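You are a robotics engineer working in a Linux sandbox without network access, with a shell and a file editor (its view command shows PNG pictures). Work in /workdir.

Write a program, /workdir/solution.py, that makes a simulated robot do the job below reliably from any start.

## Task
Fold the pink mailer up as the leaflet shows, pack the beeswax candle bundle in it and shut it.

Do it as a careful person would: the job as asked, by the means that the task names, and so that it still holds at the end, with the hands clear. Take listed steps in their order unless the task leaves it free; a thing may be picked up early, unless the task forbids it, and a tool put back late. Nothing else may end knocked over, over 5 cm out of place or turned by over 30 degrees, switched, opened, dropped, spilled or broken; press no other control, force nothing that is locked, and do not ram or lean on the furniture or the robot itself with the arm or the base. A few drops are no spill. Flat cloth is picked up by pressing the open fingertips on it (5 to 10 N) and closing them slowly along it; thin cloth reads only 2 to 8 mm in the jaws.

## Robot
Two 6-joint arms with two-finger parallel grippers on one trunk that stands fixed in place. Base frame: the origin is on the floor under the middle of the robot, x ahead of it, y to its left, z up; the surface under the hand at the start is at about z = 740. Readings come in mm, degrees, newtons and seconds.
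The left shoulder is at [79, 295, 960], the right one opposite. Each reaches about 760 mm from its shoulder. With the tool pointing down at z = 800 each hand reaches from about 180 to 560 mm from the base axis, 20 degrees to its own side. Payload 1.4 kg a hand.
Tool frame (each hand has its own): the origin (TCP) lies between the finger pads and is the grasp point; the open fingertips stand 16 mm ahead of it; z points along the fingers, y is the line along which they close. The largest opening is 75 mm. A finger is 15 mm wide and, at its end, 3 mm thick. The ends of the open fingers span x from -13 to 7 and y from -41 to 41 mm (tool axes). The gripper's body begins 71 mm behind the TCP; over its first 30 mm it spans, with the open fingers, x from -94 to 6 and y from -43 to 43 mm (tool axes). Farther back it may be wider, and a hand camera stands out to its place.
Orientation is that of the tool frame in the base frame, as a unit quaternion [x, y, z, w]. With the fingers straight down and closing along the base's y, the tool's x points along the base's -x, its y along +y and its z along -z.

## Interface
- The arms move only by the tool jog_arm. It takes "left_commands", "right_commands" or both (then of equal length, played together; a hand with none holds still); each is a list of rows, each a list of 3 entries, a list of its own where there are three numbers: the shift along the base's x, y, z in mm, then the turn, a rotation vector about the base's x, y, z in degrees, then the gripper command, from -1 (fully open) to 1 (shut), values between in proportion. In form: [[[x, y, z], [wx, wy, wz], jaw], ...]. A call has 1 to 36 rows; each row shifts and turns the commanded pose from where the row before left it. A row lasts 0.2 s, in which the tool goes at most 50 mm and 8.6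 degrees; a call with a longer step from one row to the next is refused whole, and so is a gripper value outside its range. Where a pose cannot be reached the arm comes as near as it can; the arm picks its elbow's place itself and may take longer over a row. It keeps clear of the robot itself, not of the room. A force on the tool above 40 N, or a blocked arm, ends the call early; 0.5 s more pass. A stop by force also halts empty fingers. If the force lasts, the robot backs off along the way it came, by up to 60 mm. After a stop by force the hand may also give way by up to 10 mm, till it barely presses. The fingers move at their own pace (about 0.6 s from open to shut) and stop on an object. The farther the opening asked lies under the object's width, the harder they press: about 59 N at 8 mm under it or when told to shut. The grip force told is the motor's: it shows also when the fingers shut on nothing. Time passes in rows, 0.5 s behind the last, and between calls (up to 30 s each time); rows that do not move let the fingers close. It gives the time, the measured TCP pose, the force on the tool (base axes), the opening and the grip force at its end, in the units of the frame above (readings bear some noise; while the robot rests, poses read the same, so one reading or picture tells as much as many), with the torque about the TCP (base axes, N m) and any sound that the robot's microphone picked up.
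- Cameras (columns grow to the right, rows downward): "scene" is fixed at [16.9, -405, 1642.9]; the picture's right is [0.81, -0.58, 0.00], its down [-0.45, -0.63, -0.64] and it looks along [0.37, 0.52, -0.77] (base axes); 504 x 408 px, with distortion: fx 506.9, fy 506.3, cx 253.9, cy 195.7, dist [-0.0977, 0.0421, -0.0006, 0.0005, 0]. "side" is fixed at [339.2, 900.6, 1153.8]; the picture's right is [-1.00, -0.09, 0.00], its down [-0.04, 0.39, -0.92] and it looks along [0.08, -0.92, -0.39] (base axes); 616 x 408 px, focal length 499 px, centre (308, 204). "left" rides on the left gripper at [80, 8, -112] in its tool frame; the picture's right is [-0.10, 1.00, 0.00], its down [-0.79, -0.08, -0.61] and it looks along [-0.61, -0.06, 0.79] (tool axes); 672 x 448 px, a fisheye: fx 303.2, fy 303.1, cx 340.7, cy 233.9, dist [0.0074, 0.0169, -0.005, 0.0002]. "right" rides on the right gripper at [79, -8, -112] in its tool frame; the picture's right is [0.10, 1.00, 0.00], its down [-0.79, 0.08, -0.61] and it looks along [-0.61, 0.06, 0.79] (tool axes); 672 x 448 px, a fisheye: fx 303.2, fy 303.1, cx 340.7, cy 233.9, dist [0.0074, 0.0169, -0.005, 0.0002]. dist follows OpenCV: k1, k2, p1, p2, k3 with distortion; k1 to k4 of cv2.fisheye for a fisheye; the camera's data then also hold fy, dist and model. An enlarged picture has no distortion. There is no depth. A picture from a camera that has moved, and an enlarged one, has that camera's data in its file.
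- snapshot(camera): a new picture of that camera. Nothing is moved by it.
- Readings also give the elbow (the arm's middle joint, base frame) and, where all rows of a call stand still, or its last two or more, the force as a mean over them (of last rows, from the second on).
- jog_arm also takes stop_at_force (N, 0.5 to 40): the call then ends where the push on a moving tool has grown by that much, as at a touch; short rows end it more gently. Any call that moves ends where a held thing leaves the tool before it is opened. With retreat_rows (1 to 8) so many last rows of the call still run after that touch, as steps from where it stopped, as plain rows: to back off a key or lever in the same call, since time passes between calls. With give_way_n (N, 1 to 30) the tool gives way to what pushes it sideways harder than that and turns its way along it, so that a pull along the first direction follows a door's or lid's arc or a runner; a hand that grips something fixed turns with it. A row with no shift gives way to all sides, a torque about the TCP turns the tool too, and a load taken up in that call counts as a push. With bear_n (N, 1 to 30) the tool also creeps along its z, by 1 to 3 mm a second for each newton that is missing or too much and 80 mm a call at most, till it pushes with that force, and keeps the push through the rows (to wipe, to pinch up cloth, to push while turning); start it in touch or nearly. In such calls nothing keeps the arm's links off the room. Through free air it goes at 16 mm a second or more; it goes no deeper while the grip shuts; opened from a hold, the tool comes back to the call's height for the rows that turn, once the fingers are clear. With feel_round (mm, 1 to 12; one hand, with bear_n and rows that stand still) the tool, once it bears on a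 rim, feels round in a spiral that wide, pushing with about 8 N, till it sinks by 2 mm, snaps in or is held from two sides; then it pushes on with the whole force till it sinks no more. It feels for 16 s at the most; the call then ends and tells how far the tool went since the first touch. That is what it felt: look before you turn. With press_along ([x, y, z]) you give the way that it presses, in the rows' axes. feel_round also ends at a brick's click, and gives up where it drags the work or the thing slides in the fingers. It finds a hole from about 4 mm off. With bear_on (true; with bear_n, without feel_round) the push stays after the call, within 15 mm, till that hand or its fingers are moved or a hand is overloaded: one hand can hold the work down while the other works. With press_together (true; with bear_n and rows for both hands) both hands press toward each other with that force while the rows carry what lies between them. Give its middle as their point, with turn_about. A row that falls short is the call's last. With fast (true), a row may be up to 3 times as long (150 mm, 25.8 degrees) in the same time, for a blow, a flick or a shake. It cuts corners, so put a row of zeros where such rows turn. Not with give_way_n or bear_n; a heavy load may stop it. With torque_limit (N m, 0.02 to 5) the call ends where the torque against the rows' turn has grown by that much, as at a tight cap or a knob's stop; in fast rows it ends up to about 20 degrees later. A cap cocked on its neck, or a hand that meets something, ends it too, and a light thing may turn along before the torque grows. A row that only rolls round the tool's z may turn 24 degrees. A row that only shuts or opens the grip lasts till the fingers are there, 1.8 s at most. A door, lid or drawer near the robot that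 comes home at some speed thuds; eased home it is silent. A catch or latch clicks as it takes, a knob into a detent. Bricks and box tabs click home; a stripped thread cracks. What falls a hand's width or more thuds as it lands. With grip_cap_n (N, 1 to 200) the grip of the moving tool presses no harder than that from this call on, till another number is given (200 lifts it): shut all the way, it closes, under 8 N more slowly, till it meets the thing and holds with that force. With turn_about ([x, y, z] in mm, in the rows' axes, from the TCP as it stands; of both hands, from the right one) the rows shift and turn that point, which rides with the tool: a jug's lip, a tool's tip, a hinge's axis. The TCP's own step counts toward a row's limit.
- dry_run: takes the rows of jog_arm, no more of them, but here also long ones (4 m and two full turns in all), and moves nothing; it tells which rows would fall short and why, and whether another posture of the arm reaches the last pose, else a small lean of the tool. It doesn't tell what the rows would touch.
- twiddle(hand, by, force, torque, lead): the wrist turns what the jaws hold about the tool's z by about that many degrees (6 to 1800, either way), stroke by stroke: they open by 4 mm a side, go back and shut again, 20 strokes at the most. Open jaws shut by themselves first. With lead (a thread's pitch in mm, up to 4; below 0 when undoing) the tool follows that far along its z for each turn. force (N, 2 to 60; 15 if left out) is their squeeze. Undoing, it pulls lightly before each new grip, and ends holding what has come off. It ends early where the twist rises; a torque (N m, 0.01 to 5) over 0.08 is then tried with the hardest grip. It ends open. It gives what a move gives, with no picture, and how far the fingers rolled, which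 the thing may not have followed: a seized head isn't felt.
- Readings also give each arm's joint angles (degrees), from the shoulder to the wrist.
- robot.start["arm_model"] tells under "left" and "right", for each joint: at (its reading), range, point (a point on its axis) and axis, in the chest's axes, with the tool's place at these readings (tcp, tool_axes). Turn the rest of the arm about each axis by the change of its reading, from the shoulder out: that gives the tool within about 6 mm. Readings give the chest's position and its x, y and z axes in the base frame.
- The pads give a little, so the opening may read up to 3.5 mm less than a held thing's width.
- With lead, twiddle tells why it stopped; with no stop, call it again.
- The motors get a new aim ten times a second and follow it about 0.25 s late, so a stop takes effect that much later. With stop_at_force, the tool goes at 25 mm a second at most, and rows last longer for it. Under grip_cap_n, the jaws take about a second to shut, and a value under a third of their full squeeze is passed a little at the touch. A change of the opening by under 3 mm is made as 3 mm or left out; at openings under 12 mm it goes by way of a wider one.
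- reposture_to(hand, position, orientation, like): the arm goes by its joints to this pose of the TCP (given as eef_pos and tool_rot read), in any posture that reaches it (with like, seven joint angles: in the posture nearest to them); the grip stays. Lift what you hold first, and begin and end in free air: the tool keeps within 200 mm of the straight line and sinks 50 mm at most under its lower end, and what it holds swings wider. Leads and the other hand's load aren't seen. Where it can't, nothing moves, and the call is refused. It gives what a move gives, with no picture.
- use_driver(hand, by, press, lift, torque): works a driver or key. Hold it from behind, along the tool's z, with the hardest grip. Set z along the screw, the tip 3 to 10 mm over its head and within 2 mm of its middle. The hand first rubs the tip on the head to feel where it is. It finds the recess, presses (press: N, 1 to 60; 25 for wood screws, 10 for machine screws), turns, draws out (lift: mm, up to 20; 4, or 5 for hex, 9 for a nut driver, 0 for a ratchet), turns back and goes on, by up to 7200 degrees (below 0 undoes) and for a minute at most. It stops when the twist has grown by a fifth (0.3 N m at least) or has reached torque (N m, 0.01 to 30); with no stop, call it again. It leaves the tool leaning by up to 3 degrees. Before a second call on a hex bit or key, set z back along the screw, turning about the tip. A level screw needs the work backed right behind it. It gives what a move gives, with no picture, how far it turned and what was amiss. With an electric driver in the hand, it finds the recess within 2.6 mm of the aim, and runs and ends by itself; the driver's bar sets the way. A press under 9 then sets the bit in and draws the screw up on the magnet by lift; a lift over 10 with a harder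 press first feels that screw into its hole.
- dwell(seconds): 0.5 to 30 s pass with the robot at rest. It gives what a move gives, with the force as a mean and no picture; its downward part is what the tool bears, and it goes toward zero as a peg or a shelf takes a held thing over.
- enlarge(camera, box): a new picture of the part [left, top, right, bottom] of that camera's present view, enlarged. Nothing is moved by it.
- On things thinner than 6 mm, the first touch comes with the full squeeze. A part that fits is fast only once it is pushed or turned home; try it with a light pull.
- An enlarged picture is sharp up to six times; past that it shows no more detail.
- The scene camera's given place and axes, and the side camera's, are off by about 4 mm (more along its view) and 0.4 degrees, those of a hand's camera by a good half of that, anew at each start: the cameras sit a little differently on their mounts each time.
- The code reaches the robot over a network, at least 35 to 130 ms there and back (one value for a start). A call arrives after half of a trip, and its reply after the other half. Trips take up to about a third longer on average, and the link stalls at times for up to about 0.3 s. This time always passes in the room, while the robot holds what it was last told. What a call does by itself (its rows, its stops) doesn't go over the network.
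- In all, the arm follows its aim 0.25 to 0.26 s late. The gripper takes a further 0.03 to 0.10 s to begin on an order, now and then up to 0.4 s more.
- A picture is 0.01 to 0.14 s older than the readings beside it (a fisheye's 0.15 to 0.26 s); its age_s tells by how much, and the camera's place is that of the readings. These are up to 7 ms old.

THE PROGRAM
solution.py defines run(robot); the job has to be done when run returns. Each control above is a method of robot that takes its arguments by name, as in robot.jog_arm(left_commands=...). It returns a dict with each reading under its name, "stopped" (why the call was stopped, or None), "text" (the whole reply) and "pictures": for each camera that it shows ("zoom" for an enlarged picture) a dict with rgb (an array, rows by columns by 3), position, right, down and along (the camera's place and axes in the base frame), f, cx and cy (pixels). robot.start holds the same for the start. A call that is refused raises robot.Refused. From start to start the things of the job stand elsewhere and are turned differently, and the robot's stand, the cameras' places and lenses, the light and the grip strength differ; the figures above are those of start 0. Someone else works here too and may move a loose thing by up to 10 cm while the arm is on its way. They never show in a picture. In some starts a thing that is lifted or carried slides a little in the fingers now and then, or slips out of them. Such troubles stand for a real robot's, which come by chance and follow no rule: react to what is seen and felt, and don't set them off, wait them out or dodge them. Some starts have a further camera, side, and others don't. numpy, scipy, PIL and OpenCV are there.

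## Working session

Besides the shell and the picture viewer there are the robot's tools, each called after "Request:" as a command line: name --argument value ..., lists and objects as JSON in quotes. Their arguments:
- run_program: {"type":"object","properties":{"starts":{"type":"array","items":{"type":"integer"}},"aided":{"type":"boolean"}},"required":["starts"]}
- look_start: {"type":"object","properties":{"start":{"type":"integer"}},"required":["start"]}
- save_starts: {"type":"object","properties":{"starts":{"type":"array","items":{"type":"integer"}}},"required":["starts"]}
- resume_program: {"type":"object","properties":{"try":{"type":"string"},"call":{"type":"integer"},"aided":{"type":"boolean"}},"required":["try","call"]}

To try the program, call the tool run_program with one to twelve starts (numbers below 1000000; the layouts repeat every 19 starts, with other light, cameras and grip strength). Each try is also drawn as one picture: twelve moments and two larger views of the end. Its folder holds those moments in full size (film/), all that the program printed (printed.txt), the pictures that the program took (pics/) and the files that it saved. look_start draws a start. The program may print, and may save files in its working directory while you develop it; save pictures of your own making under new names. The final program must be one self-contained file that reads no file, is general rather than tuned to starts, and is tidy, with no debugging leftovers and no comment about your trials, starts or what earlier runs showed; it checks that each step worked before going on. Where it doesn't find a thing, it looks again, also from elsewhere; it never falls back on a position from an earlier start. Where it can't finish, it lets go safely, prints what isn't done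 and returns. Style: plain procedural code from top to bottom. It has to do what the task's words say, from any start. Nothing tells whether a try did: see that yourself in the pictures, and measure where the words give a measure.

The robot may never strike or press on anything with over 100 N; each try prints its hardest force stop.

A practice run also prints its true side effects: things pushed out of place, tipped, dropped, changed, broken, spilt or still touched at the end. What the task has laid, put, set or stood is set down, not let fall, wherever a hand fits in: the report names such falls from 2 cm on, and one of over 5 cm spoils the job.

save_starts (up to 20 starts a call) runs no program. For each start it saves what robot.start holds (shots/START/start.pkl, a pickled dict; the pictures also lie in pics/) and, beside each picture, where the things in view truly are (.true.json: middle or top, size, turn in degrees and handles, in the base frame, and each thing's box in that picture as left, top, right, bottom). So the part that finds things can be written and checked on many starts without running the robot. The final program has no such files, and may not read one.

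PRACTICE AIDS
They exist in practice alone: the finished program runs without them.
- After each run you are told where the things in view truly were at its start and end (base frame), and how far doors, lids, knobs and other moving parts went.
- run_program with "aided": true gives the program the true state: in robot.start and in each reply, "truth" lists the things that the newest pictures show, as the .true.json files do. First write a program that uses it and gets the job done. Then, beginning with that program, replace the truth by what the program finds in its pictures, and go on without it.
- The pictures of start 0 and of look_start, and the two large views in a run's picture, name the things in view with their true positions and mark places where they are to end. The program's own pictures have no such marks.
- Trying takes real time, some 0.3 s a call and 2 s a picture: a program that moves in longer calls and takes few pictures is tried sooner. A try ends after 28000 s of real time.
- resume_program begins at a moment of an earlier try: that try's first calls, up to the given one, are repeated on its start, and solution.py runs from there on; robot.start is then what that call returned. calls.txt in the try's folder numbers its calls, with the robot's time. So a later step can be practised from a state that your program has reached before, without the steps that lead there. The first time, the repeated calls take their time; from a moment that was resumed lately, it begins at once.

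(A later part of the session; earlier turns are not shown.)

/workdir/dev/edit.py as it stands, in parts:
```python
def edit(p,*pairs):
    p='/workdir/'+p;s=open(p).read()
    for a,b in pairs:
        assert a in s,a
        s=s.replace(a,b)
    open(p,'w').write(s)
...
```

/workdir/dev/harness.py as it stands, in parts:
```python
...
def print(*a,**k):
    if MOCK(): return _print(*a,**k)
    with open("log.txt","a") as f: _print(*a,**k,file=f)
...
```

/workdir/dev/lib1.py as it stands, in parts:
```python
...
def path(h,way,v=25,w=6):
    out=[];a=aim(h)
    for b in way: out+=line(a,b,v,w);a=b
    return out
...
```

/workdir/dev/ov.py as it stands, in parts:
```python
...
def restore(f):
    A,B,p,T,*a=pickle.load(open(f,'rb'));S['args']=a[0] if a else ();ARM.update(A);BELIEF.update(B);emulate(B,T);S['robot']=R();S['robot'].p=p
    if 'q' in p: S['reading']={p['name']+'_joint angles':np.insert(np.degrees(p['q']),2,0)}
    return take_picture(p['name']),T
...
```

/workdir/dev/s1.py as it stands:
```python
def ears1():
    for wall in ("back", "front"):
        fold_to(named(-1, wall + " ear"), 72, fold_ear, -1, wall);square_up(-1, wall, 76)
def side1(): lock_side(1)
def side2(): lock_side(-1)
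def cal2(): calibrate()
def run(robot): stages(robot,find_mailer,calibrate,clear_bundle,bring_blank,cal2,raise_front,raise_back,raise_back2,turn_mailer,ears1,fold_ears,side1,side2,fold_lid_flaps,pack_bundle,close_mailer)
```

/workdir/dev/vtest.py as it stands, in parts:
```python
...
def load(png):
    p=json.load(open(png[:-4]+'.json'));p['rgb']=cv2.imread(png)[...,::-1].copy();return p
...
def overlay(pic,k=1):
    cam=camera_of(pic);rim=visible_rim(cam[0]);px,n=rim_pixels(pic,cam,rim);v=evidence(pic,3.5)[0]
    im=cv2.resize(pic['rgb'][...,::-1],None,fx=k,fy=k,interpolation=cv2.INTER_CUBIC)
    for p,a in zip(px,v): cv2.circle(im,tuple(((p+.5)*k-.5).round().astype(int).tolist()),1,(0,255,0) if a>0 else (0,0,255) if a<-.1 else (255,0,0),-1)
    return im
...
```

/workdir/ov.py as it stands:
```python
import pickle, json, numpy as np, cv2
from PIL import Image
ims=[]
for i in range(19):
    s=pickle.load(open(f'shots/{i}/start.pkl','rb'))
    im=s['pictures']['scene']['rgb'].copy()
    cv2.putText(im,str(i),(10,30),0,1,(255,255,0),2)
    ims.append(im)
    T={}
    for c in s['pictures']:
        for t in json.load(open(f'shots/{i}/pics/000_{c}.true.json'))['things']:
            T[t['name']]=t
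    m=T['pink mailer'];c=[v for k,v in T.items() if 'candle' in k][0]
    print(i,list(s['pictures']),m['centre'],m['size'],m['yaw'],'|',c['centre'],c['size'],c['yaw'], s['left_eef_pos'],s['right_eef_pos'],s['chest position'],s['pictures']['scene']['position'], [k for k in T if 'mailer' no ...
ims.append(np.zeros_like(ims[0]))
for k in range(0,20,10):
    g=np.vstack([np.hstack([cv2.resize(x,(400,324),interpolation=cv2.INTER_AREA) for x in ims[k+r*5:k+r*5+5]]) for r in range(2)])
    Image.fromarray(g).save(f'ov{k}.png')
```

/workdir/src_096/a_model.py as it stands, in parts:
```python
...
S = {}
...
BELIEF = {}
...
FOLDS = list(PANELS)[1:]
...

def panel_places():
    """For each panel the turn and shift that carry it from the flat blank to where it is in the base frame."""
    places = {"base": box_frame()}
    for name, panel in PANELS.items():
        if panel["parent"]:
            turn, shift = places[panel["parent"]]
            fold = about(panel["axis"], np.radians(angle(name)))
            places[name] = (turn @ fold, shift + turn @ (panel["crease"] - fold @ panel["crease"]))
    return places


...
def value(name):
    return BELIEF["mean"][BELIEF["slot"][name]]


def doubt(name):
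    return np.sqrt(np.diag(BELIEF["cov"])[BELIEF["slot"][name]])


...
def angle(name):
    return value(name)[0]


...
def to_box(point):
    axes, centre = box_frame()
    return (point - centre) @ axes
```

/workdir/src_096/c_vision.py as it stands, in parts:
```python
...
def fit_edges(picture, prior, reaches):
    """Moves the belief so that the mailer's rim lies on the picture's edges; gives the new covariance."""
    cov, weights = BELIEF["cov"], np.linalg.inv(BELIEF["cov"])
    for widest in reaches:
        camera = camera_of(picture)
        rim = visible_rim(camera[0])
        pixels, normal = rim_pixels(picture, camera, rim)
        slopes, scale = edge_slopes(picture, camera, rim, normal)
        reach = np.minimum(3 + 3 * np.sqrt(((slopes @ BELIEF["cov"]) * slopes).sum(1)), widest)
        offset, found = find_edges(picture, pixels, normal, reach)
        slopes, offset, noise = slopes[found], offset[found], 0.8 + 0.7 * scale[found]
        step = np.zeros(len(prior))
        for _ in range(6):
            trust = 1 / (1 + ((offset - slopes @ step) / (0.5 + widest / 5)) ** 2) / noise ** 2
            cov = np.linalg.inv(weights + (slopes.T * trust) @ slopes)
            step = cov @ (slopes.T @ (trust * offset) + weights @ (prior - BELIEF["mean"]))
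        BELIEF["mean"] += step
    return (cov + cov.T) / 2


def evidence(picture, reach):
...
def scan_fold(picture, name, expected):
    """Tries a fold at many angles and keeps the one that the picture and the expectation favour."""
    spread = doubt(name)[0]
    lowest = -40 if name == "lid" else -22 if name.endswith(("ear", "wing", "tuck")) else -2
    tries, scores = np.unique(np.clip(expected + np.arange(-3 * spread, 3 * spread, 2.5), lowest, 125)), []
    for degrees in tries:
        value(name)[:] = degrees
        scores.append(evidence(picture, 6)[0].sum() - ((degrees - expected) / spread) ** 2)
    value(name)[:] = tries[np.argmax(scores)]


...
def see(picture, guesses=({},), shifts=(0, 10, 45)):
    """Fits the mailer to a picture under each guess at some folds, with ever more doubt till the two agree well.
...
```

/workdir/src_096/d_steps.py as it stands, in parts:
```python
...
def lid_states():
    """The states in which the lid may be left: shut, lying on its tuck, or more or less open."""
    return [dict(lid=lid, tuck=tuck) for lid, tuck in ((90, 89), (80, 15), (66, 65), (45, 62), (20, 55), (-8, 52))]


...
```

```bash
cd /workdir; for s in 5 11; do echo "=== $s"; sed -n '/== fold_lid_flaps/,$p' runs/096_start$s/log.txt | cut -c1-190 | head -75; done
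```

```text
=== 5
== fold_lid_flaps call 795
bundle [ 389.9 -355.5] -179 True (409.0, -346.0, 757.0, -1.0)
bundle [ 387.1 -350.3] 180 True (409.0, -346.0, 757.0, -1.0)
bundle grip 50.9
put e[-3.9 2.5 9.2] r[0.6 0.8 0.1] F[ 1 -1 9] w50.9 g14
inside [-10.8  12.4] 88.18705658195003 True [-9.8 12.2 19. ]
inside [-10.4  11.3] 88.50661605939221 True [-9.8 12.2 19. ]
bundle grip 54.4
put e[-0.2 1.1 3 ] r[0.2 0.1 0.2] F[ 1 -2 4] w54.4 g14
inside [1.9 8.7] 87.93295516168965 True [ 2.2 10.  19. ]
[1425] end: lw=87 lid=-21/-18 rw=90 tu=50 | box [-3  9  1] -0
== pack_bundle call 840
[1435] stop: lw=87 lid=-21 rw=90 tu=50 | box [-3  8  1] 0
e[-1.1 1.3 -1.6] r[0.2 0.3 0.1] F[-1 5 -3] w0.0 g38
[1453] [25, 64, 3, 0]: ba=92/88 lw=87 lid=24/-19 rw=90 tu=74/52 | box [7 1 1] -0
e[ 0.1 1.5 -3.9] r[ 0.3 -0.1 -0 ] F[-4 4 3] w45.9 g0 [0.4 0.  0. ]
[1458] [42, 72, 3, 0]: ba=92/88 lw=87 lid=45/-19 rw=90 tu=72/52 | box [7 1 1] -0
e[ 0.2 -1.9 -0.5] r[-0.4 -0 -0 ] F[-3 3 3] w46.1 g0 [0.4 0.  0. ]
[1462] [52, 85, 4, 0]: ba=91/88 lw=88 lid=59/-19 rw=90 tu=77/52 | box [7 2 1] -0
e[ 2.4 -1.6 -2.3] r[-0.6 -0.4 -0.3] F[ 2 -3 5] w46.3 g1 [4.2 0.1 0. ]
[1465] [56, 100, 5, 0]: lw=88 lid=69/-19 rw=90 tu=87/52 | box [8 7 1] 3
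e[ 6.4 -3.9 -5.9] r[-1 -1.4 0.1] F[ 5 -9 4] w46.4 g2 [6.9 0.1 0. ]
[1468] [58, 113, 6, 1]: lw=88 lid=68/-19 rw=90 tu=92/52 | box [ 8 10  1] 5
e[ 8.9 -5.6 -1.4] r[-1.2 -1.5 -0.3] F[ 7 -13  4] w46.6 g4 [9.4 0.2 0. ]
[1470] [64, 113, 6, 3]: ba=91/88 lw=88 lid=79/-19 rw=90 tu=82/52 | box [ 7 11  1] 5
e[ 8.1 -11.4 -9 ] r[-2.9 -2  0.3] F[-2 -2 3] w46.4 g3 [9.5 0.2 0. ]
[1472] [72, 111, 6, 3]: ba=91/88 lw=88 lid=80/-19 rw=90 tu=79/52 | box [ 7 12  1] 5
e[ 8.7 -9.4 1.9] r[-1.7 -2.5 0.3] F[-1 -6 8] w46.4 g3 [9.7 0.2 0. ]
[1475] turned: ba=91/88 lw=88 lid=84/-19 rw=90 tu=56/52 | box [ 6 16  1] 6
e[ 9.1 -6.7 -13.7] r[-1.3 -2.5 -0.2] F[ 5 -4 1] w46.1 g1
[1476] pressed: ba=92/88 lw=89 lid=86/-19 rw=90 tu=46/52 | box [ 6 16  1] 6
e[ 8.7 -3.7 -1.6] r[-0.5 -2.5 -0.4] F[ 4 -6 11] w45.9 g0
[1486] free: ba=91/88 lw=88 lid=53/-19 rw=90 tu=46/52 | box [ 6 16  1] 6
  see 105 l lid 65/57(1) level 2 [ 4. 13.] [(0, 2, 58), (1, 57, 19), (2, 61, 18)]
SEE FAILED 106 left [(0, 2, 59), (1, 2, 57), (2, 63, 19)]
SEE FAILED 107 scene [(0, 31, 38)]
shifting the mailer: the mailer is not seen where it should be
[1514] trouble: lw=88 lid=65/57 rw=90 tu=47/43 | box [ 3 52  1] 10
  see 108 l level 0 [-0. 14.] [(0, 157, 8)]
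  see 109 r level 0 [ 2. 12.] [(0, 131, 23)]
shifting the mailer: the left hand cannot reach [405. -30. 870.]
[1532] trouble: lw=87 lid=53? rw=90 tu=47 | box [ 2 12  1] 0
shifting the mailer: the left hand cannot reach [409. -29. 870.]
[1540] trouble: lw=87/92 lid=53? rw=90 tu=47 | box [1 9 1] 0
shutting the lid: shifting the mailer did not work
[1549] trouble: lw=87/93 lid=53? rw=90 tu=47 | box [1 9 1] 0
  see 114 l lw 87/94(2)
  see 115 r lw 87/94(2)
shifting the mailer: the left hand cannot reach [409. -29. 870.]
[1568] trouble: lw=87/94 lid=53? rw=90 tu=47 | box [1 8 1] 0
  see 116 l lw 87/94(2)
  see 117 r lw 87/94(2)
shifting the mailer: the left hand cannot reach [409. -29. 870.]
[1576] trouble: lw=87/94 lid=53? rw=90 tu=47 | box [1 8 1] 0
  see 118 l lw 87/95(2)
  see 119 r lw 87/95(2)
shifting the mailer: the left hand cannot reach [409. -29. 870.]
[1585] trouble: lw=87/95 lid=53? rw=90 tu=47 | box [1 8 1] 0
  see 120 l lw 87/95(2)
  see 121 r lw 87/95(2)
shutting the lid: shifting the mailer did not work
[1594] trouble: lw=87/95 lid=53? rw=90 tu=47 | box [1 8 1] 0
  see 122 l lw 87/95(2)
  see 123 r lw 87/95(2)
shifting the mailer: the left hand cannot reach [410. -29. 870.]
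[1613] trouble: lw=87/95 lid=53? rw=90 tu=47 | box [1 8 1] 0
  see 124 l lw 87/95(2)
  see 125 r lw 87/95(2)
shifting the mailer: the left hand cannot reach [410. -29. 870.]
[1621] trouble: lw=87/95 lid=53? rw=90 tu=47 | box [1 8 1] 0
  see 126 l lw 87/95(2)
  see 127 r lw 87/95(2)
shifting the mailer: the left hand cannot reach [410. -29. 870.]
[1630] trouble: lw=87/95 lid=53? rw=90 tu=47 | box [1 8 1] 0
  see 128 l lw 87/95(2)
=== 11
== fold_lid_flaps call 573
bundle [ 424.5 -386.6] 178 True (457.0, -397.0, 757.0, 0.0)
bundle [ 442.  -404.1] 180 True (457.0, -397.0, 757.0, 0.0)
bundle [ 443.5 -404. ] -180 True (457.0, -397.0, 757.0, 0.0)
bundle grip 51.1
put e[0.3 0.9 3.4] r[0 0.1 0 ] F[ 1 -1 4] w50.8 g13
inside [-9.  11.5] 88.93263122112567 True [-7.6 12.3 19. ]
inside [-8.5 11.8] 88.79842612690621 True [-7.6 12.3 19. ]
bundle grip 54.2
put e[-1.4 1.9 1 ] r[0.2 0.2 0.2] F[-1 -1 2] w54.2 g15
inside [-1.   9.9] 88.80023929026184 True [-0.6 11.  19. ]
[1172] end: lid=-21/-17 lw=88 tu=51 rw=88 | box [-4  0  1] 1
== pack_bundle call 620
[1182] stop: lid=-21 lw=87 tu=51 rw=88 | box [-5  1  1] 1
e[-1.8 1 -0.7] r[0.2 0.1 0.1] F[ 1 6 -2] w0.0 g42
[1202] [25, 64, 3, 0]: ba=92/88 lid=22/-18 lw=87 tu=70/50 rw=88 | box [-5 -1  1] 1
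e[ 0.4 0.1 -1 ] r[ 0.3 -0.2 -0.1] F[-4 5 3] w45.9 g0 [-1. -0.  0.]
[1208] [42, 72, 3, 0]: ba=92/88 lid=40/-18 lw=87 tu=77/50 rw=88 | box [-5 -0  1] 1
e[ 1  0.8 -0.1] r[ 0.1 -0 -0 ] F[-3 3 3] w45.9 g0 [-1.4 -0.   0. ]
[1212] [52, 85, 4, 0]: ba=92/88 lid=52/-18 lw=88 tu=86/50 rw=88 | box [-5  1  1] 1
e[ 1.6 -0.9 -0.6] r[-0.3 -0.2 -0.4] F[ 1 -2 5] w46.2 g1 [-0.6 -0.   0. ]
[1215] [56, 100, 5, 0]: ba=91/88 lid=59/-18 lw=88 tu=100/50 rw=88 | box [-5  1  1] 1
e[ 3 -1 -1] r[-0 -0.7 0.1] F[ 1 -5 6] w46.2 g1 [-1.2 -0.   0. ]
[1218] [58, 113, 6, 1]: lid=54/-18 lw=88 tu=121/50 rw=88 | box [-4  3  1] 3
e[-0.2 6.7 3.6] r[ 1.3 0.5 -0.5] F[ 6 -8 3] w46.2 g1 [-1.2 -0.   0. ]
[1220] [64, 113, 6, 3]: lid=56/-18 lw=88 tu=124/50 rw=88 | box [-4  5  1] 3
e[-6.6 6.7 4 ] r[1.4 1.2 0.5] F[-4 1 1] w46.5 g2 [-1.9 -0.   0. ]
[1223] [72, 111, 6, 3]: ba=92/88 lid=62/-18 lw=88 tu=124/50 rw=88 | box [-3  6  1] 4
e[-5.4 4  5.9] r[1.1 1.2 0 ] F[-4 2 1] w46.5 g2 [-4.6 -0.1  0. ]
[1226] turned: ba=92/88 lid=69/-18 lw=88 tu=106/50 rw=88 | box [-4  4  1] 2
e[ 0.7 3.7 -1.4] r[ 1.1 -0.7 0.2] F[ 4 -4 5] w47.1 g6
  !! 1227.3 ['stopped in row 5 (right hand): the held thing left the tool; the commanded pose is now the measured one'] [0.1, 0.1, -0.2] [3.5, 3.8, 3.5]
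[1228] pressed: ba=91/88 lid=91/-18 lw=89 tu=88/50 rw=89 | box [-4  4  1] 2
e[ 1  2.6 -5.2] r[ 1 -0.8 0.1] F[-2 1 5] w45.9 g0
[1238] free: ba=91/88 lid=91/-18 lw=89 tu=88/50 rw=89 | box [-4  4  1] 2
  see 89 r lid 91/110(4) tu 88/63(7)
  see 90 l lid 91/112(2) tu 88/59(3) lw 89/97(3)
[1265] stop: ba=91/88 lid=91/112 lw=89/97 tu=88/59 rw=89 | box [-4  2  1] 1
e[-0.2 2  0.3] r[ 0.4 -0.2 0.2] F[-1 5 -4] w0.0 g42
  see 91 r lid 92/115(2) tu 88/65(3) lw 89/96(3)
shutting the lid: something is in the way of the right hand
[1270] trouble: ba=91/88 lid=92/115 lw=89/96 tu=88/65 rw=89 | box [-13  27   1] 6
  see 92 l lid 92/116(1) tu 88/64(3) lw 89/96(4)
  see 93 r lid 92/59(0) lw 89/96(4) rw 89/114(18)
  see 94 l lid 92/139(14) tu 88/6(25) lw 89/96(4) rw 89/112(18)
e[ 1.2 12.8 20.8] r[ 2.5 -0.7 0.3] F[8 5 7] w1.9 g54
[1323] carried: ba=91/88 lid=92/139 lw=89/96 tu=88/6 rw=89/112 | box [  8 -40   6] -23 tilt 5
e[14.4 18.2 19.2] r[ 4.1 -3.3 0.9] F[7 4 6] w1.9 g54
  see 95 l lid 91/151(10) tu 88/6(25) lw 89/96(4) rw 89/112(18)
  see 96 l lid 91/156(9) tu 88/6(25) lw 89/96(4) rw 89/112(18)
e[-1.7 14.3 21 ] r[3.7 0.2 0.5] F[4 5 9] w1.9 g54
[1342] carried: ba=91/88 lid=92/156 lw=89/96 tu=88/6 rw=89/112 | box [-6 17 10] 2 tilt 9
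e[ 1.6 27.5 18.3] r[ 6.2 -0.3 -1 ] F[3 7 7] w1.9 g54
  see 97 l lid 91/160(8) tu 88/6(26) lw 89/96(4) rw 89/112(18)
  see 98 l lid 91/115(3) tu 88/6(36) lw 89/98(3) rw 89/112(18)
[1369] stop: ba=91/88 lid=91/115 lw=89/98 tu=88/6 rw=89/112 | box [-5  2  1] 1
e[ 0.1 1.9 -3.4] r[ 0.7 -0.4 0.3] F[-1 7 -3] w0.0 g38
  see 99 r lid 92/116(3) tu 88/67(3) lw 89/99(3) rw 89/112(18)
shutting the lid: something is in the way of the right hand
[1374] trouble: ba=91/88 lid=92/116 lw=89/99 tu=88/67 rw=89/112 | box [-23  36   1] 7
  see 100 l lid 91/116(2) tu 88/67(4) lw 89/99(4) rw 89/112(18)
  see 101 r lid 91/60(0) tu 88/81(23) lw 89/98(4) rw 89/119(15)
shifting the mailer: the left hand cannot reach [412. -18. 846.]
[1414] trouble: ba=91?/88 lid=91/60 lw=89/98 tu=88/81 rw=89/119 | box [-2  8  1] 1
  see 102 l lid 91/60(2) lw 89/98(4) rw 89/119(15)
  see 103 r lid 91/60(0) lw 89/98(4) rw 89/122(13)
shifting the mailer: the left hand cannot reach [414. -16. 846.]
[1434] trouble: ba=91?/88 lid=91/60 lw=89/98 tu=88 rw=89/122 | box [-1  5  1] 1
  see 104 l lid 91/61(2) lw 89/98(5) rw 89/122(14)
  see 105 r lid 91/60(0) lw 89/98(5) rw 89/126(12)
shifting the mailer: the left hand cannot reach [414. -16. 846.]
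[1453] trouble: ba=91?/88 lid=91/60 lw=89/98 tu=88 rw=89/126 | box [-2  5  1] 0
  see 106 l lid 91/60(2) lw 89/98(5) rw 89/126(12)
  see 107 r lid 91/60(0) lw 89/98(5) rw 89/129(11)
shutting the lid: shifting the mailer did not work
```

```bash
cd /workdir; for s in 1 2 3 6 7 8 12 18; do echo "=== $s"; sed -n '/== pack_bundle/,$p' runs/096_start$s/log.txt | grep -v '^e\[' | sed -E 's/ba=9[0-9]\/8[0-9] //; s/[lr]w=[89][0-9] //g; s/(lid=[0-9]+)\/-[0-9]+/\1/; s/(tu=[0-9]+)\/[45][0-9] /\1 /' | cut -c1-120 | head -19; done
```

```text
=== 1
== pack_bundle call 643
[1205] stop: lid=-21 tu=50 | box [-0 -5  1] 0
[1223] [25, 64, 3, 0]: lid=21 tu=71 | box [-2 -5  1] 0
[1229] [42, 72, 3, 0]: lid=39 tu=79 | box [-2 -5  1] 0
[1233] [52, 85, 4, 0]: lid=52 tu=86 | box [-3 -5  1] 0
[1236] [56, 100, 5, 0]: lid=58 tu=100 | box [-3 -5  1] 0
[1239] [58, 113, 6, 1]: lid=48 tu=124 | box [-2 -1  1] 1
[1242] [64, 113, 6, 3]: lid=52 tu=124 | box [-2  0  1] 1
[1244] [72, 111, 6, 3]: lid=62 tu=123 | box [-1  2  1] 2
  !! 1245.9 ['stopped in row 2 (right hand): the held thing left the tool; the commanded pose is now the measured one'] 
  !! 1247.4 ['stopped in row 1 (right hand): the held thing left the tool; the commanded pose is now the measured one'] 
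[1250] turned: lid=75 tu=101 | box [ 1 -5  1] 1
[1252] pressed: lid=91 tu=88 | box [ 1 -5  1] 1
[1261] free: lid=91 tu=88 | box [ 1 -5  1] 1
  see 86 r lid 91/144(16) tu 88/15(26)
  see 87 l lid 91/110(2) tu 88/15(26)
[1292] stop: lid=91/110 tu=88/15 | box [-1 -3  1] -1
  see 88 r lid 92/111(2) tu 88/67(3)
shutting the lid: something is in the way of the right hand
=== 2
== pack_bundle call 674
[1187] stop: tu=51 lid=-21 | box [-3  1  1] 1
[1205] [25, 64, 3, 0]: tu=69 lid=22 | box [-4 -1  1] 1
[1210] [42, 72, 3, 0]: tu=72 lid=42 | box [-4 -2  1] 1
[1214] [52, 85, 4, 0]: tu=85 lid=53 | box [-5 -0  1] 1
[1216] [56, 100, 5, 0]: tu=95 lid=60 | box [-5  1  1] 2
[1218] [58, 113, 6, 1]: tu=111 lid=63 | box [-5  2  1] 2
[1221] [64, 113, 6, 3]: tu=110 lid=67 | box [-5  3  1] 2
[1223] [72, 111, 6, 3]: tu=112 lid=72 | box [-5  3  1] 2
  !! 1226.0 ['stopped in row 4 (right hand): the held thing left the tool; the commanded pose is now the measured one'] 
[1227] turned: tu=97 lid=80 | box [-5  3  1] 2
[1228] pressed: tu=88 lid=92 | box [-5  3  1] 2
[1238] free: tu=88 lid=92 | box [-5  3  1] 2
[1257] end: ba=91?/88 tu=88?/84 lid=92? | box [-7  0  1] -0
== close_mailer call 735
=== 3
== pack_bundle call 717
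[1263] stop: lid=-21 tu=50 | box [3 2 1] -0
[1281] [25, 64, 3, 0]: lid=22 tu=69 | box [ 2 -0  1] -0
[1286] [42, 72, 3, 0]: lid=41 tu=76 | box [2 0 1] -0
[1290] [52, 85, 4, 0]: lid=53 tu=86 | box [2 0 1] -0
[1293] [56, 100, 5, 0]: lid=61 tu=96 | box [2 1 1] -0
[1296] [58, 113, 6, 1]: lid=62 tu=116 | box [4 5 1] 2
[1298] [64, 113, 6, 3]: lid=63 tu=120 | box [4 5 1] 3
[1300] [72, 111, 6, 3]: lid=68 tu=119 | box [4 6 1] 3
[1303] turned: lid=78 tu=99 | box [1 6 1] 3
[1304] pressed: lid=91 tu=88 | box [1 6 1] 3
[1314] free: lid=91 tu=88 | box [1 6 1] 3
  see 101 r lid 91/110(4) tu 88/63(7)
  see 102 l lid 91/113(4) tu 88/59(6) lw 89/96(7)
[1346] stop: lw=89/96 lid=91/113 tu=88 | box [3 1 1] -0
  see 103 r lid 92/112(4) tu 88/67(5)
  see 104 r lid 92/112(4) tu 88/66(5) level 1 [5. 1.] [(0, 77, 48), (1, 148, 11)]
  see 105 r lid 92/113(4) tu 88/65(5)
  !! 1354.1 ['stopped in row 3 (right hand): the force on the tool passed its limit at 40 N (the readings are from after
=== 6
== pack_bundle call 898
[1540] stop: lid=-21 tu=52 | box [ 0 -3  1] 0
[1559] [25, 64, 3, 0]: lid=22 tu=70 | box [-1 -4  1] 1
[1564] [42, 72, 3, 0]: lid=39 tu=76 | box [-1 -4  1] 1
[1569] [52, 85, 4, 0]: lid=52 tu=88 | box [-2 -4  1] 1
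[1571] [56, 100, 5, 0]: lid=56 tu=103 | box [-1 -3  1] 1
[1574] [58, 113, 6, 1]: lid=62 tu=106 | box [2 8 1] 7
[1576] [64, 113, 6, 3]: lid=70 tu=104 | box [1 8 1] 7
  !! 1579.4 ['stopped in row 1 (right hand): the held thing left the tool; the commanded pose is now the measured one'] 
[1581] [72, 111, 6, 3]: lid=73 tu=102 | box [-0 10  1] 7
[1584] turned: lid=82 tu=97 | box [0 9 1] 7
[1586] pressed: lid=91 tu=88 | box [0 9 1] 7
[1596] free: lid=91 tu=88 | box [0 8 1] 7
[1618] end: ba=91?/88 lid=91? tu=88?/84 | box [-1 -4  1] -0
== close_mailer call 960
=== 7
== pack_bundle call 724
[1292] stop: lid=-21 tu=52 | box [ 2 -3  1] 0
[1311] [25, 64, 3, 0]: lid=22 tu=72 | box [ 2 -4  1] 0
[1317] [42, 72, 3, 0]: lid=39 tu=75 | box [ 2 -4  1] 0
[1321] [52, 85, 4, 0]: lid=53 tu=86 | box [ 2 -5  1] 0
[1324] [56, 100, 5, 0]: lid=59 tu=97 | box [2 2 1] 3
[1327] [58, 113, 6, 1]: lid=62 tu=110 | box [2 3 1] 3
[1329] [64, 113, 6, 3]: lid=71 tu=105 | box [2 3 1] 3
[1332] [72, 111, 6, 3]: lid=75 tu=106 | box [2 3 1] 3
[1335] turned: lid=79 tu=98 | box [0 5 1] 3
[1336] pressed: lid=92 tu=88 | box [0 5 1] 3
[1346] free: lid=91 tu=88 | box [0 5 1] 3
  see 93 r lid 91/108(4) tu 88/65(6) lw 89/27(3)
  see 94 l lid 91/111(4) tu 88/62(6) lw 89/25(3)
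[1386] carried: lid=91/111 lw=89/25 tu=88/62 | box [4 5 6] -4 tilt 5
  see 95 l lid 92/113(4) tu 88/59(6) lw 89/24(3)
  see 96 l tu 88/60(6) lw 89/24(25)
[1410] stop: lid=92 lw=89/24 tu=88/60 | box [ 2 -3  1] 0
  see 97 r lid 92/116(9) tu 88/58(14) lw 89/-3(9)
=== 8
== pack_bundle call 720
[1378] stop: lid=-19 tu=48 | box [-0 -5  1] -0
[1397] [25, 64, 3, 0]: lid=21 tu=71 | box [-1 -6  1] 0
[1402] [42, 72, 3, 0]: lid=41 tu=74 | box [-1 -7  1] 0
[1406] [52, 85, 4, 0]: lid=53 tu=87 | box [-1 -7  1] 0
[1409] [56, 100, 5, 0]: lid=60 tu=101 | box [-1 -6  1] 0
[1411] [58, 113, 6, 1]: lid=62 tu=116 | box [-1 -4  1] 1
[1414] [64, 113, 6, 3]: lid=67 tu=113 | box [-1 -2  1] 2
[1416] [72, 111, 6, 3]: lid=72 tu=112 | box [-1 -2  1] 2
  !! 1418.7 ['stopped in row 4 (right hand): the held thing left the tool; the commanded pose is now the measured one'] 
[1420] turned: lid=81 tu=97 | box [-1 -1  1] 2
[1421] pressed: lid=91 tu=88 | box [-1 -2  1] 2
[1431] free: lid=91 tu=88 | box [-1 -2  1] 2
[1451] end: ba=91?/88 lid=91 tu=88?/83 | box [-2 -7  1] -0
== close_mailer call 781
=== 12
== pack_bundle call 860
[1531] stop: rt=83? lid=-21 tu=50 | box [1 5 1] 0
[1550] [25, 64, 3, 0]: rt=83 lid=23 tu=71 | box [0 5 1] 0
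[1557] [42, 72, 3, 0]: rt=83 lid=43 tu=72 | box [0 4 1] 0
[1561] [52, 85, 4, 0]: rt=83 lid=55 tu=84 | box [0 4 1] 0
[1564] [56, 100, 5, 0]: rt=83 lid=63 tu=94 | box [0 5 1] 1
[1567] [58, 113, 6, 1]: rt=83 lid=64 tu=114 | box [-1  6  1] 1
[1570] [64, 113, 6, 3]: rt=83 lid=73 tu=111 | box [-1  5  1] 1
[1572] [72, 111, 6, 3]: rt=83 lid=79 tu=109 | box [-1  7  1] 1
[1575] turned: rt=83 lid=81 tu=97 | box [-1  7  1] 1
[1577] pressed: rt=83 lid=92 tu=88 | box [-1  7  1] 1
[1586] free: rt=83 lid=92 tu=88 | box [-1  7  1] 1
[1612] end: rt=83 ba=91?/88 lid=92? tu=88?/84 | box [-1  6  1] 0
== close_mailer call 921
=== 18
== pack_bundle call 862
[1522] stop: lid=-19 tu=48 | box [ 2 -2  1] 0
[1542] [25, 64, 3, 0]: lid=23 tu=72 | box [-1 -3  1] 1
[1547] [42, 72, 3, 0]: lid=43 tu=73 | box [-1 -2  1] 1
[1551] [52, 85, 4, 0]: lid=56 tu=84 | box [-2 -1  1] 1
[1555] [56, 100, 5, 0]: lid=62 tu=92 | box [-2 -0  1] 1
[1557] [58, 113, 6, 1]: lid=64 tu=112 | box [-2  0  1] 1
[1560] [64, 113, 6, 3]: lid=73 tu=106 | box [-2  1  1] 2
[1562] [72, 111, 6, 3]: lid=78 tu=107 | box [-2  0  1] 2
[1565] turned: lid=82 tu=96 | box [-5  2  1] 1
[1566] pressed: lid=91 tu=88 | box [-4  2  1] 1
[1576] free: lid=91 tu=88 | box [-4  2  1] 1
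  see 113 r lid 91/112(3) tu 88/62(7) rw 89/75(1)
  see 114 l lid 91/111(2) tu 88/62(7) rw 89/75(1)
[1628] stop: lid=91/111 tu=88/62 rw=89/75 | box [ 2 -1  1] 0
  see 115 r lid 92/112(2) tu 88/67(2) rw 89/75(2)
  see 116 r lid 92/112(2) tu 88/67(2) rw 89/75(2) level 1 [ 4. -2.] [(0, 77, 47), (1, 151, 9)]
  see 117 r lid 92/112(2) tu 88/67(2) rw 89/75(2)
shutting the lid: something is in the way of the right hand
```

```bash
cd /workdir; cat dev/ov.py | head -40; python3 dev/ov.py /tmp/a.png true 1 runs/096_start11/see_089.pkl runs/096_start11/see_090.pkl runs/096_start5/see_104.pkl runs/096_start5/see_105.pkl; ls runs/096_start5 | grep -v see_ | head -40
```

```text
# ov.py out.png true|belief scale files... : overlays of dumped looks
import sys;sys.path.insert(0,'/workdir/dev')
from vtest import *
import os
def emulate(B,T):
    if 'locked' in B: return
    BELIEF['locked']=set()
    if os.environ.get('NOLOCK'): return
    for s in('left','right'):
        if T.get(s+' top',0)>81 and T.get(s+' outer',0)>87 and 88<T.get(s+' inner',0)<99:
            for k,v in{s+' outer':89.5,s+' top':85.5,s+' inner':94.5,s+' front ear':89.5,s+' back ear':89.5,'front':89,'back':89}.items(): settled(k,v,.7);BELIEF['locked'].add(k)
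def restore(f):
    A,B,p,T,*a=pickle.load(open(f,'rb'));S['args']=a[0] if a else ();ARM.update(A);BELIEF.update(B);emulate(B,T);S['robot']=R();S['robot'].p=p
    if 'q' in p: S['reading']={p['name']+'_joint angles':np.insert(np.degrees(p['q']),2,0)}
    return take_picture(p['name']),T
def to_truth(T,place=True):
    for k,v in T.items():
        if k in PANELS: value(k)[:]=v
    if place: value('place')[:]=T['box'][0],T['box'][1],T['box'][3]
if __name__=='__main__':
    ims=[]
    for f in sys.argv[4:]:
        pic,T=restore(f)
        if sys.argv[2]=="true": to_truth(T)
        if sys.argv[2]=="fit": see(pic,*S["args"])
        pic['rgb']=(255*(pic['rgb']/255.)**.7).astype('u1');ims.append(overlay(pic,float(sys.argv[3])))
    H=max(i.shape[0] for i in ims);W=max(i.shape[1] for i in ims);ims=[cv2.copyMakeBorder(i,0,H-i.shape[0],0,W-i.shape[1],0) for i in ims]
    if len(ims)%2 and len(ims)>1: ims.append(ims[0]*0)
    cv2.imwrite(sys.argv[1],np.vstack([np.hstack(ims[k:k+2]) for k in range(0,len(ims),2)]))
calls.txt
ck_bring_blank.pkl
ck_cal2.pkl
ck_calibrate.pkl
ck_clear_bundle.pkl
ck_ears1.pkl
ck_find_mailer.pkl
ck_fold_ears.pkl
ck_fold_lid_flaps.pkl
ck_pack_bundle.pkl
ck_raise_back.pkl
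ck_raise_back2.pkl
ck_raise_front.pkl
ck_side1.pkl
ck_side2.pkl
ck_turn_mailer.pkl
film
film.png
log.txt
ph_lid.png
pics
printed.txt
solution.py
```

View /tmp/a.png

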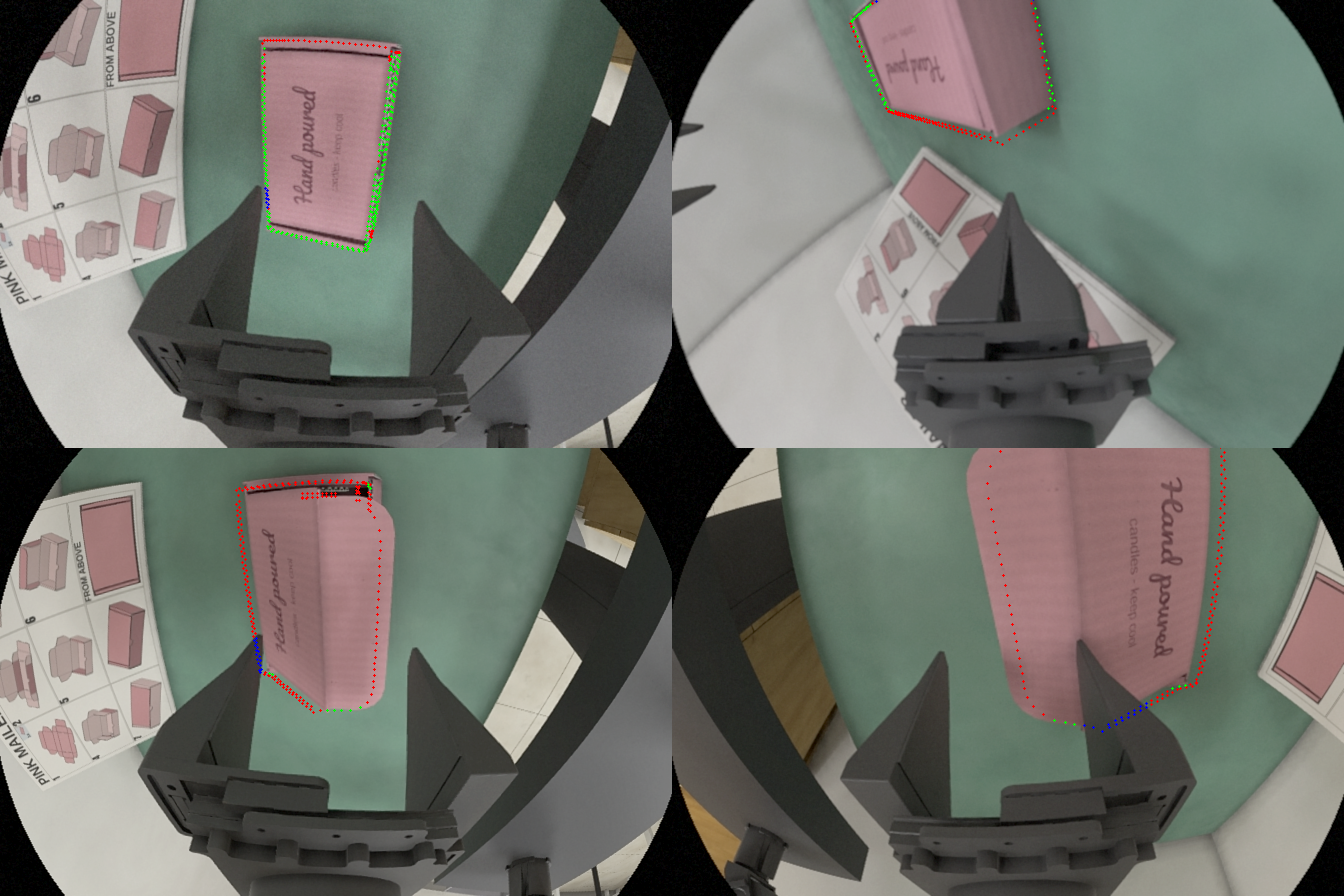

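```bash
cd /workdir; cat dev/w2.py | head -30; cat dev/ve.py; for s in 1 2 3 6 7 8 11 12 18 5; do python3 - <<E
import glob,pickle
for f in sorted(glob.glob('runs/096_start$s/see_*.pkl')):
    x=pickle.load(open(f,'rb'))
    if len(x)>4 and x[4] and len(x[4][0])==6 and 'lid' in x[4][0][0]: print(f,x[2]['name'],x[3]['lid'],x[3]['tuck']);break
E
done
```

```text
import sys;sys.path.insert(0,'/workdir/dev')
from mock import *
from solution import *
S['robot']=Mock(6)
n,name,A,B,St=pickle.load(open('/workdir/runs/093_start4/ck_side1.pkl','rb'));ARM.update(A);S.update(St);start_belief()
value('place')[:]=382,0,-90
for h in ARM: ARM[h]['heading']=np.zeros(6)
def folds(**k):
    for a,v in {**side_folds(1,90,85,95,90,90),**side_folds(-1,90,85,95,90,90),'front':89,'back':89,'lid':6,'tuck':-10,'left wing':88,'right wing':88,**k}.items(): value(a)[:]=v
def test(tag,gw,gh,ign=()):
    C={};Cc={}
    for h,g in (('right',gw),('left',gh)):
        q=joints_for(h,g,3)
        if q is None: return tag+' unreach '+h
        ARM[h].update(q=q,push=g['push'],gap=g['gap'] or 0)
        C[h]=cloud(h,ARM[h]['q'],ARM[h]['gap']);Cc[h]=np.vstack(cloud(h,ARM[h]['q']+lead_of(ARM[h]),ARM[h]['gap']))
    beam=min(np.hypot(np.maximum(X[:,0]-150,0),np.maximum(abs(X[:,2]-875)-45,0)).min() for X in Cc.values())
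    dc=cKDTree(Cc['left']).query(Cc['right'])[0].min()
    P={h:panel_dist(np.vstack([C[h][1],C[h][0][np.tile(FP[:,2]<-12,2)]])) for h in C}
    return f'{tag} b{beam:.0f} h{dc:.0f} '+' '.join(f'{h[0]}:{short(k)}{v[0]:.0f}' for h in P for k,v in P[h].items() if v[0]<14 and k in('front','back','lid','tuck','right wing','left top','left wing') and (h[0]+k) not in ign)
if __name__=='__main__':
  ign=('rtuck','rlid','rright wing')
  for p,r,l in (((-33,-8),10,(-35,-12)),((-30,-16),10,(-35,-14)),((-25,-18),10,(-33,-13)),((-25,-20),0,(-35,-12)),((-25,-20),-10,(-35,-12)),((-20,-20),0,(-36,-14)),((-25,-22),10,(-35,-10))):
    H=at(1,(*p,2),r,l,push=(0,-3,-14));o=[]
    folds();o.append(test('hov',round_tuck(6,4,60,radius=62),H,ign));o.append(test('grip',round_tuck(6,0,60),H,ign))
    folds(lid=-2,tuck=50);o.append(test('leant',round_tuck(-4,60,0,2),H,ign))
    folds();aside=np.array(p)+.2*np.array(l);o.append(test('in',parked('right'),at(1,(*aside,100),r,l)));o.append(test('in',parked('right'),at(1,(*aside,25),r,l)))
    print(p,r,l,' | '.join(o))
  folds(lid=-17,tuck=48)
  st=pickle.load(open('/workdir/shots/0/start.pkl','rb'));p0=st['pictures']['right'];tcp0,tool0=read_pose(st,'right');ax0=np.array([p0['right'],p0['down'],p0['along']]).T
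# ve.py [-v] globs : fit dumped looks, report errors against truth
import sys;sys.path.insert(0,'/workdir/dev')
from ov import *
from multiprocessing import Pool
def short(k): return 'lid' if k=='lid' else ''.join(w[0] for w in k.split())+('' if ' ' in k else k[1])
def one(f):
    pic,T=restore(f);b={k:(angle(k),doubt(k)[0]) for k in list(PANELS)[1:]};t=time.time();S['votes']=(0,0,9);ok=see(pic,*S['args'])
    e=to_box(np.array(T['box'][:3]))[:2];y=wrap(T['box'][3]-value('place')[2])
    bad=[f"{short(k)} {T[k]:.0f}:{b[k][0]:.0f}({b[k][1]:.0f})>{angle(k):.0f}({doubt(k)[0]:.0f})" for k in b if k in T and abs(angle(k)-T[k])>4.5]
    return f,ok,np.array(S['votes']).round(),e.round(),round(y,1),bad,[abs(angle(k)-T[k]) for k in b if k in T and b[k][1]>3.5],time.time()-t,pic['name']
if __name__=='__main__':
    F=[f for g in sys.argv[1:] for f in sorted(glob.glob(g))]
    with Pool(2) as p: R_=p.map(one,F)
    for r in R_:
        if not r[1] or r[5] or abs(r[3]).max()>6 or abs(r[4])>2: print(r[0][5:].replace('_start','s').replace('see_','')[:-4],r[8][0],'' if r[1] else 'FAIL',*r[2:5],'; '.join(r[5]))
    E=np.array(sum((r[6] for r in R_),[]));print(len(R_),'looks, failed',sum(not r[1] for r in R_),'fold err median',np.median(E).round(1),'>5:',(E>5).sum(),'>10:',(E>10).sum(),'of',len(E),'time',round(np.mean([r[7] for r in R_]),2))
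runs/096_start1/see_086.pkl right 91.2 88.3
runs/096_start2/see_094.pkl right 91.5 88.0
runs/096_start3/see_101.pkl right 91.2 88.3
runs/096_start6/see_116.pkl right 91.1 88.3
runs/096_start7/see_093.pkl right 91.4 88.0
runs/096_start8/see_109.pkl right 91.4 88.0
runs/096_start11/see_089.pkl right 91.1 88.4
runs/096_start12/see_109.pkl right 91.5 88.0
runs/096_start18/see_113.pkl right 91.4 88.1
runs/096_start5/see_104.pkl right 52.9 46.0
```

```bash
cd /workdir; python3 - <<'E'
import sys;sys.path.insert(0,'dev')
from edit import *
edit('src/c_vision.py',
('''        BELIEF["mean"] += step
    return (cov''','''        BELIEF["mean"] += step
        for name in FOLDS:
            value(name)[:] = np.clip(angle(name), *limits(name))
    return (cov'''),
('''    lowest = -40 if name == "lid" else -22 if name.endswith(("ear", "wing", "tuck")) else -2
    tries, scores = np.unique(np.clip(expected + np.arange(-3 * spread, 3 * spread, 2.5), lowest, 125)), []
''','''    tries, scores = np.unique(np.clip(expected + np.arange(-3 * spread, 3 * spread, 2.5), *limits(name))), []
'''))
edit('src/a_model.py',
('''def panel_places():''','''def limits(name):
    """The least and the greatest angle at which a fold can rest."""
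    kinds = dict(lid=(-40, 91.5), tuck=(-22, 100), wing=(-22, 105), ear=(-25, 110), outer=(-4, 91))
    return kinds.get(name.split()[-1], (-4, 125))


def panel_places():'''))
E
NOMOCK=1 ./mk.sh s1.py; cat > dev/cl.py <<'E'
import sys;sys.path.insert(0,'/workdir/dev')
from ov import *
from multiprocessing import Pool
def one(f):
    pic,T=restore(f);S['votes']=(0,0,9);S['fits']=[];ok=see(pic,lid_states())
    return f"{f[5:]} {ok} lid {T['lid']:.0f}/{angle('lid'):.0f}({doubt('lid')[0]:.0f}) tuck {T['tuck']:.0f}/{angle('tuck'):.0f} w {angle('left wing'):.0f} {angle('right wing'):.0f} {to_box(np.array(T['box'][:3]))[:2].round()} "+' '.join(f'{a}:{b}/{c}' for a,b,c in S['fits'][:12])
if __name__=='__main__':
    F=[]
    for g in sys.argv[1:]:
      for d in sorted(glob.glob(g)):
        for f in sorted(glob.glob(d+'/see_*.pkl')):
            x=pickle.load(open(f,'rb'))
            if len(x)>4 and x[4] and len(x[4][0])==6 and 'lid' in x[4][0][0]: F.append(f);break
    with Pool(2) as p: print('\n'.join(p.map(one,F)))
E
OMP_NUM_THREADS=1 python3 dev/cl.py 'runs/096_*'
```

```text
multiprocessing.pool.RemoteTraceback: 
"""
Traceback (most recent call last):
  File "/workdir/dev/cl.py", line 5, in one
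    pic,T=restore(f);S['votes']=(0,0,9);S['fits']=[];ok=see(pic,lid_states())
                                                                ^^^^^^^^^^
NameError: name 'lid_states' is not defined
"""

The above exception was the direct cause of the following exception:

Traceback (most recent call last):
  File "/workdir/dev/cl.py", line 14, in <module>
    with Pool(2) as p: print('\n'.join(p.map(one,F)))
                                       ~~~~~^^^^^^^
NameError: name 'lid_states' is not defined
```

```bash
cd /workdir; head -12 dev/vtest.py | cut -c1-200; sed -i 's/ok=see(pic,lid_states())/ok=see(pic,*S["args"])/' dev/cl.py; OMP_NUM_THREADS=1 python3 dev/cl.py 'runs/096_*' 2>&1 | tail -12
```

```text
import sys,pickle,json,time,glob,numpy as np,cv2
np.set_printoptions(precision=1,suppress=True,linewidth=200)
exec(''.join(open(f).read() for f in sorted(glob.glob('/workdir/src/[a-c]_*.py'))))
class R:
    def snapshot(s,camera): return dict(pictures={camera:s.p})
def load(png):
    p=json.load(open(png[:-4]+'.json'));p['rgb']=cv2.imread(png)[...,::-1].copy();return p
def begin(st):
    S['robot']=R();S['start']=S['reading']=pickle.load(open(f'/workdir/shots/{st}/start.pkl','rb'));start_belief();start_arms()
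def pic_of(cam,p):
    S['robot'].p=p;pic=take_picture(cam)
    if cam in ARM:
096_start1/see_086.pkl True lid 91/92(7) tuck 88/89 w 89 91 [-3. -4.] 0:168/22 0:191/48 0:187/46 0:174/42 0:171/44 0:171/42
096_start11/see_089.pkl True lid 91/91(5) tuck 88/84 w 88 88 [-5.  1.] 0:245/10 0:225/44 0:233/12 0:255/44 0:254/44 0:254/44
096_start12/see_109.pkl True lid 92/92(5) tuck 88/83 w 91 91 [-1.  6.] 0:185/38 0:130/19 0:182/40 0:154/51 0:155/63 0:141/62 1:192/31 1:130/19 1:182/40 1:155/60 1:152/63 1:146/62
096_start18/see_113.pkl True lid 91/86(7) tuck 88/15 w 90 89 [-0.  1.] 0:154/48 0:135/26 0:134/29 0:130/28 0:138/58 0:148/46
096_start2/see_094.pkl True lid 92/91(5) tuck 88/84 w 89 89 [-7.  0.] 0:224/16 0:221/47 0:220/17 0:212/47 0:213/47 0:214/46
096_start3/see_101.pkl True lid 91/84(1) tuck 88/88 w 49 89 [1. 2.] 0:246/17 0:247/52 0:252/17 0:247/51 0:230/50 0:231/51
096_start5/see_104.pkl True lid 53/57(0) tuck 46/44 w 87 90 [-1. 11.] 0:127/62 0:166/8 0:171/7 0:172/7 0:114/70 0:172/7
096_start6/see_116.pkl True lid 91/83(1) tuck 88/88 w 94 90 [-1. -4.] 0:276/8 0:226/55 0:263/40 0:263/41 0:263/41 0:264/41
096_start7/see_093.pkl True lid 91/84(1) tuck 88/88 w 49 89 [-1. -3.] 0:264/7 0:256/41 0:274/6 0:256/41 0:261/8 0:263/7
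096_start8/see_109.pkl True lid 91/92(5) tuck 88/83 w 88 88 [-1. -7.] 0:245/14 0:239/47 0:199/34 0:242/49 0:244/49 0:243/50
```

```bash
cd /workdir; cat > /tmp/o.py <<'E'
import sys;sys.path.insert(0,'/workdir/dev')
from ov import *
ims=[]
for f in ('runs/096_start18/see_113.pkl','runs/096_start12/see_109.pkl','runs/096_start1/see_086.pkl','runs/096_start7/see_093.pkl'):
    pic,T=restore(f);see(pic,S['args'][0][:1]);print(angle('lid'),angle('tuck'))
    pic['rgb']=(255*(pic['rgb']/255.)**.7).astype('u1');ims.append(overlay(pic,2)[40:560,480:860])
cv2.imwrite('/tmp/a.png',np.hstack(ims))
E
python3 /tmp/o.py
```

```text
91.5 83.44594468641485
91.5 83.18029693112794
91.5 89.0
83.77960304363465 87.88189337024257
```

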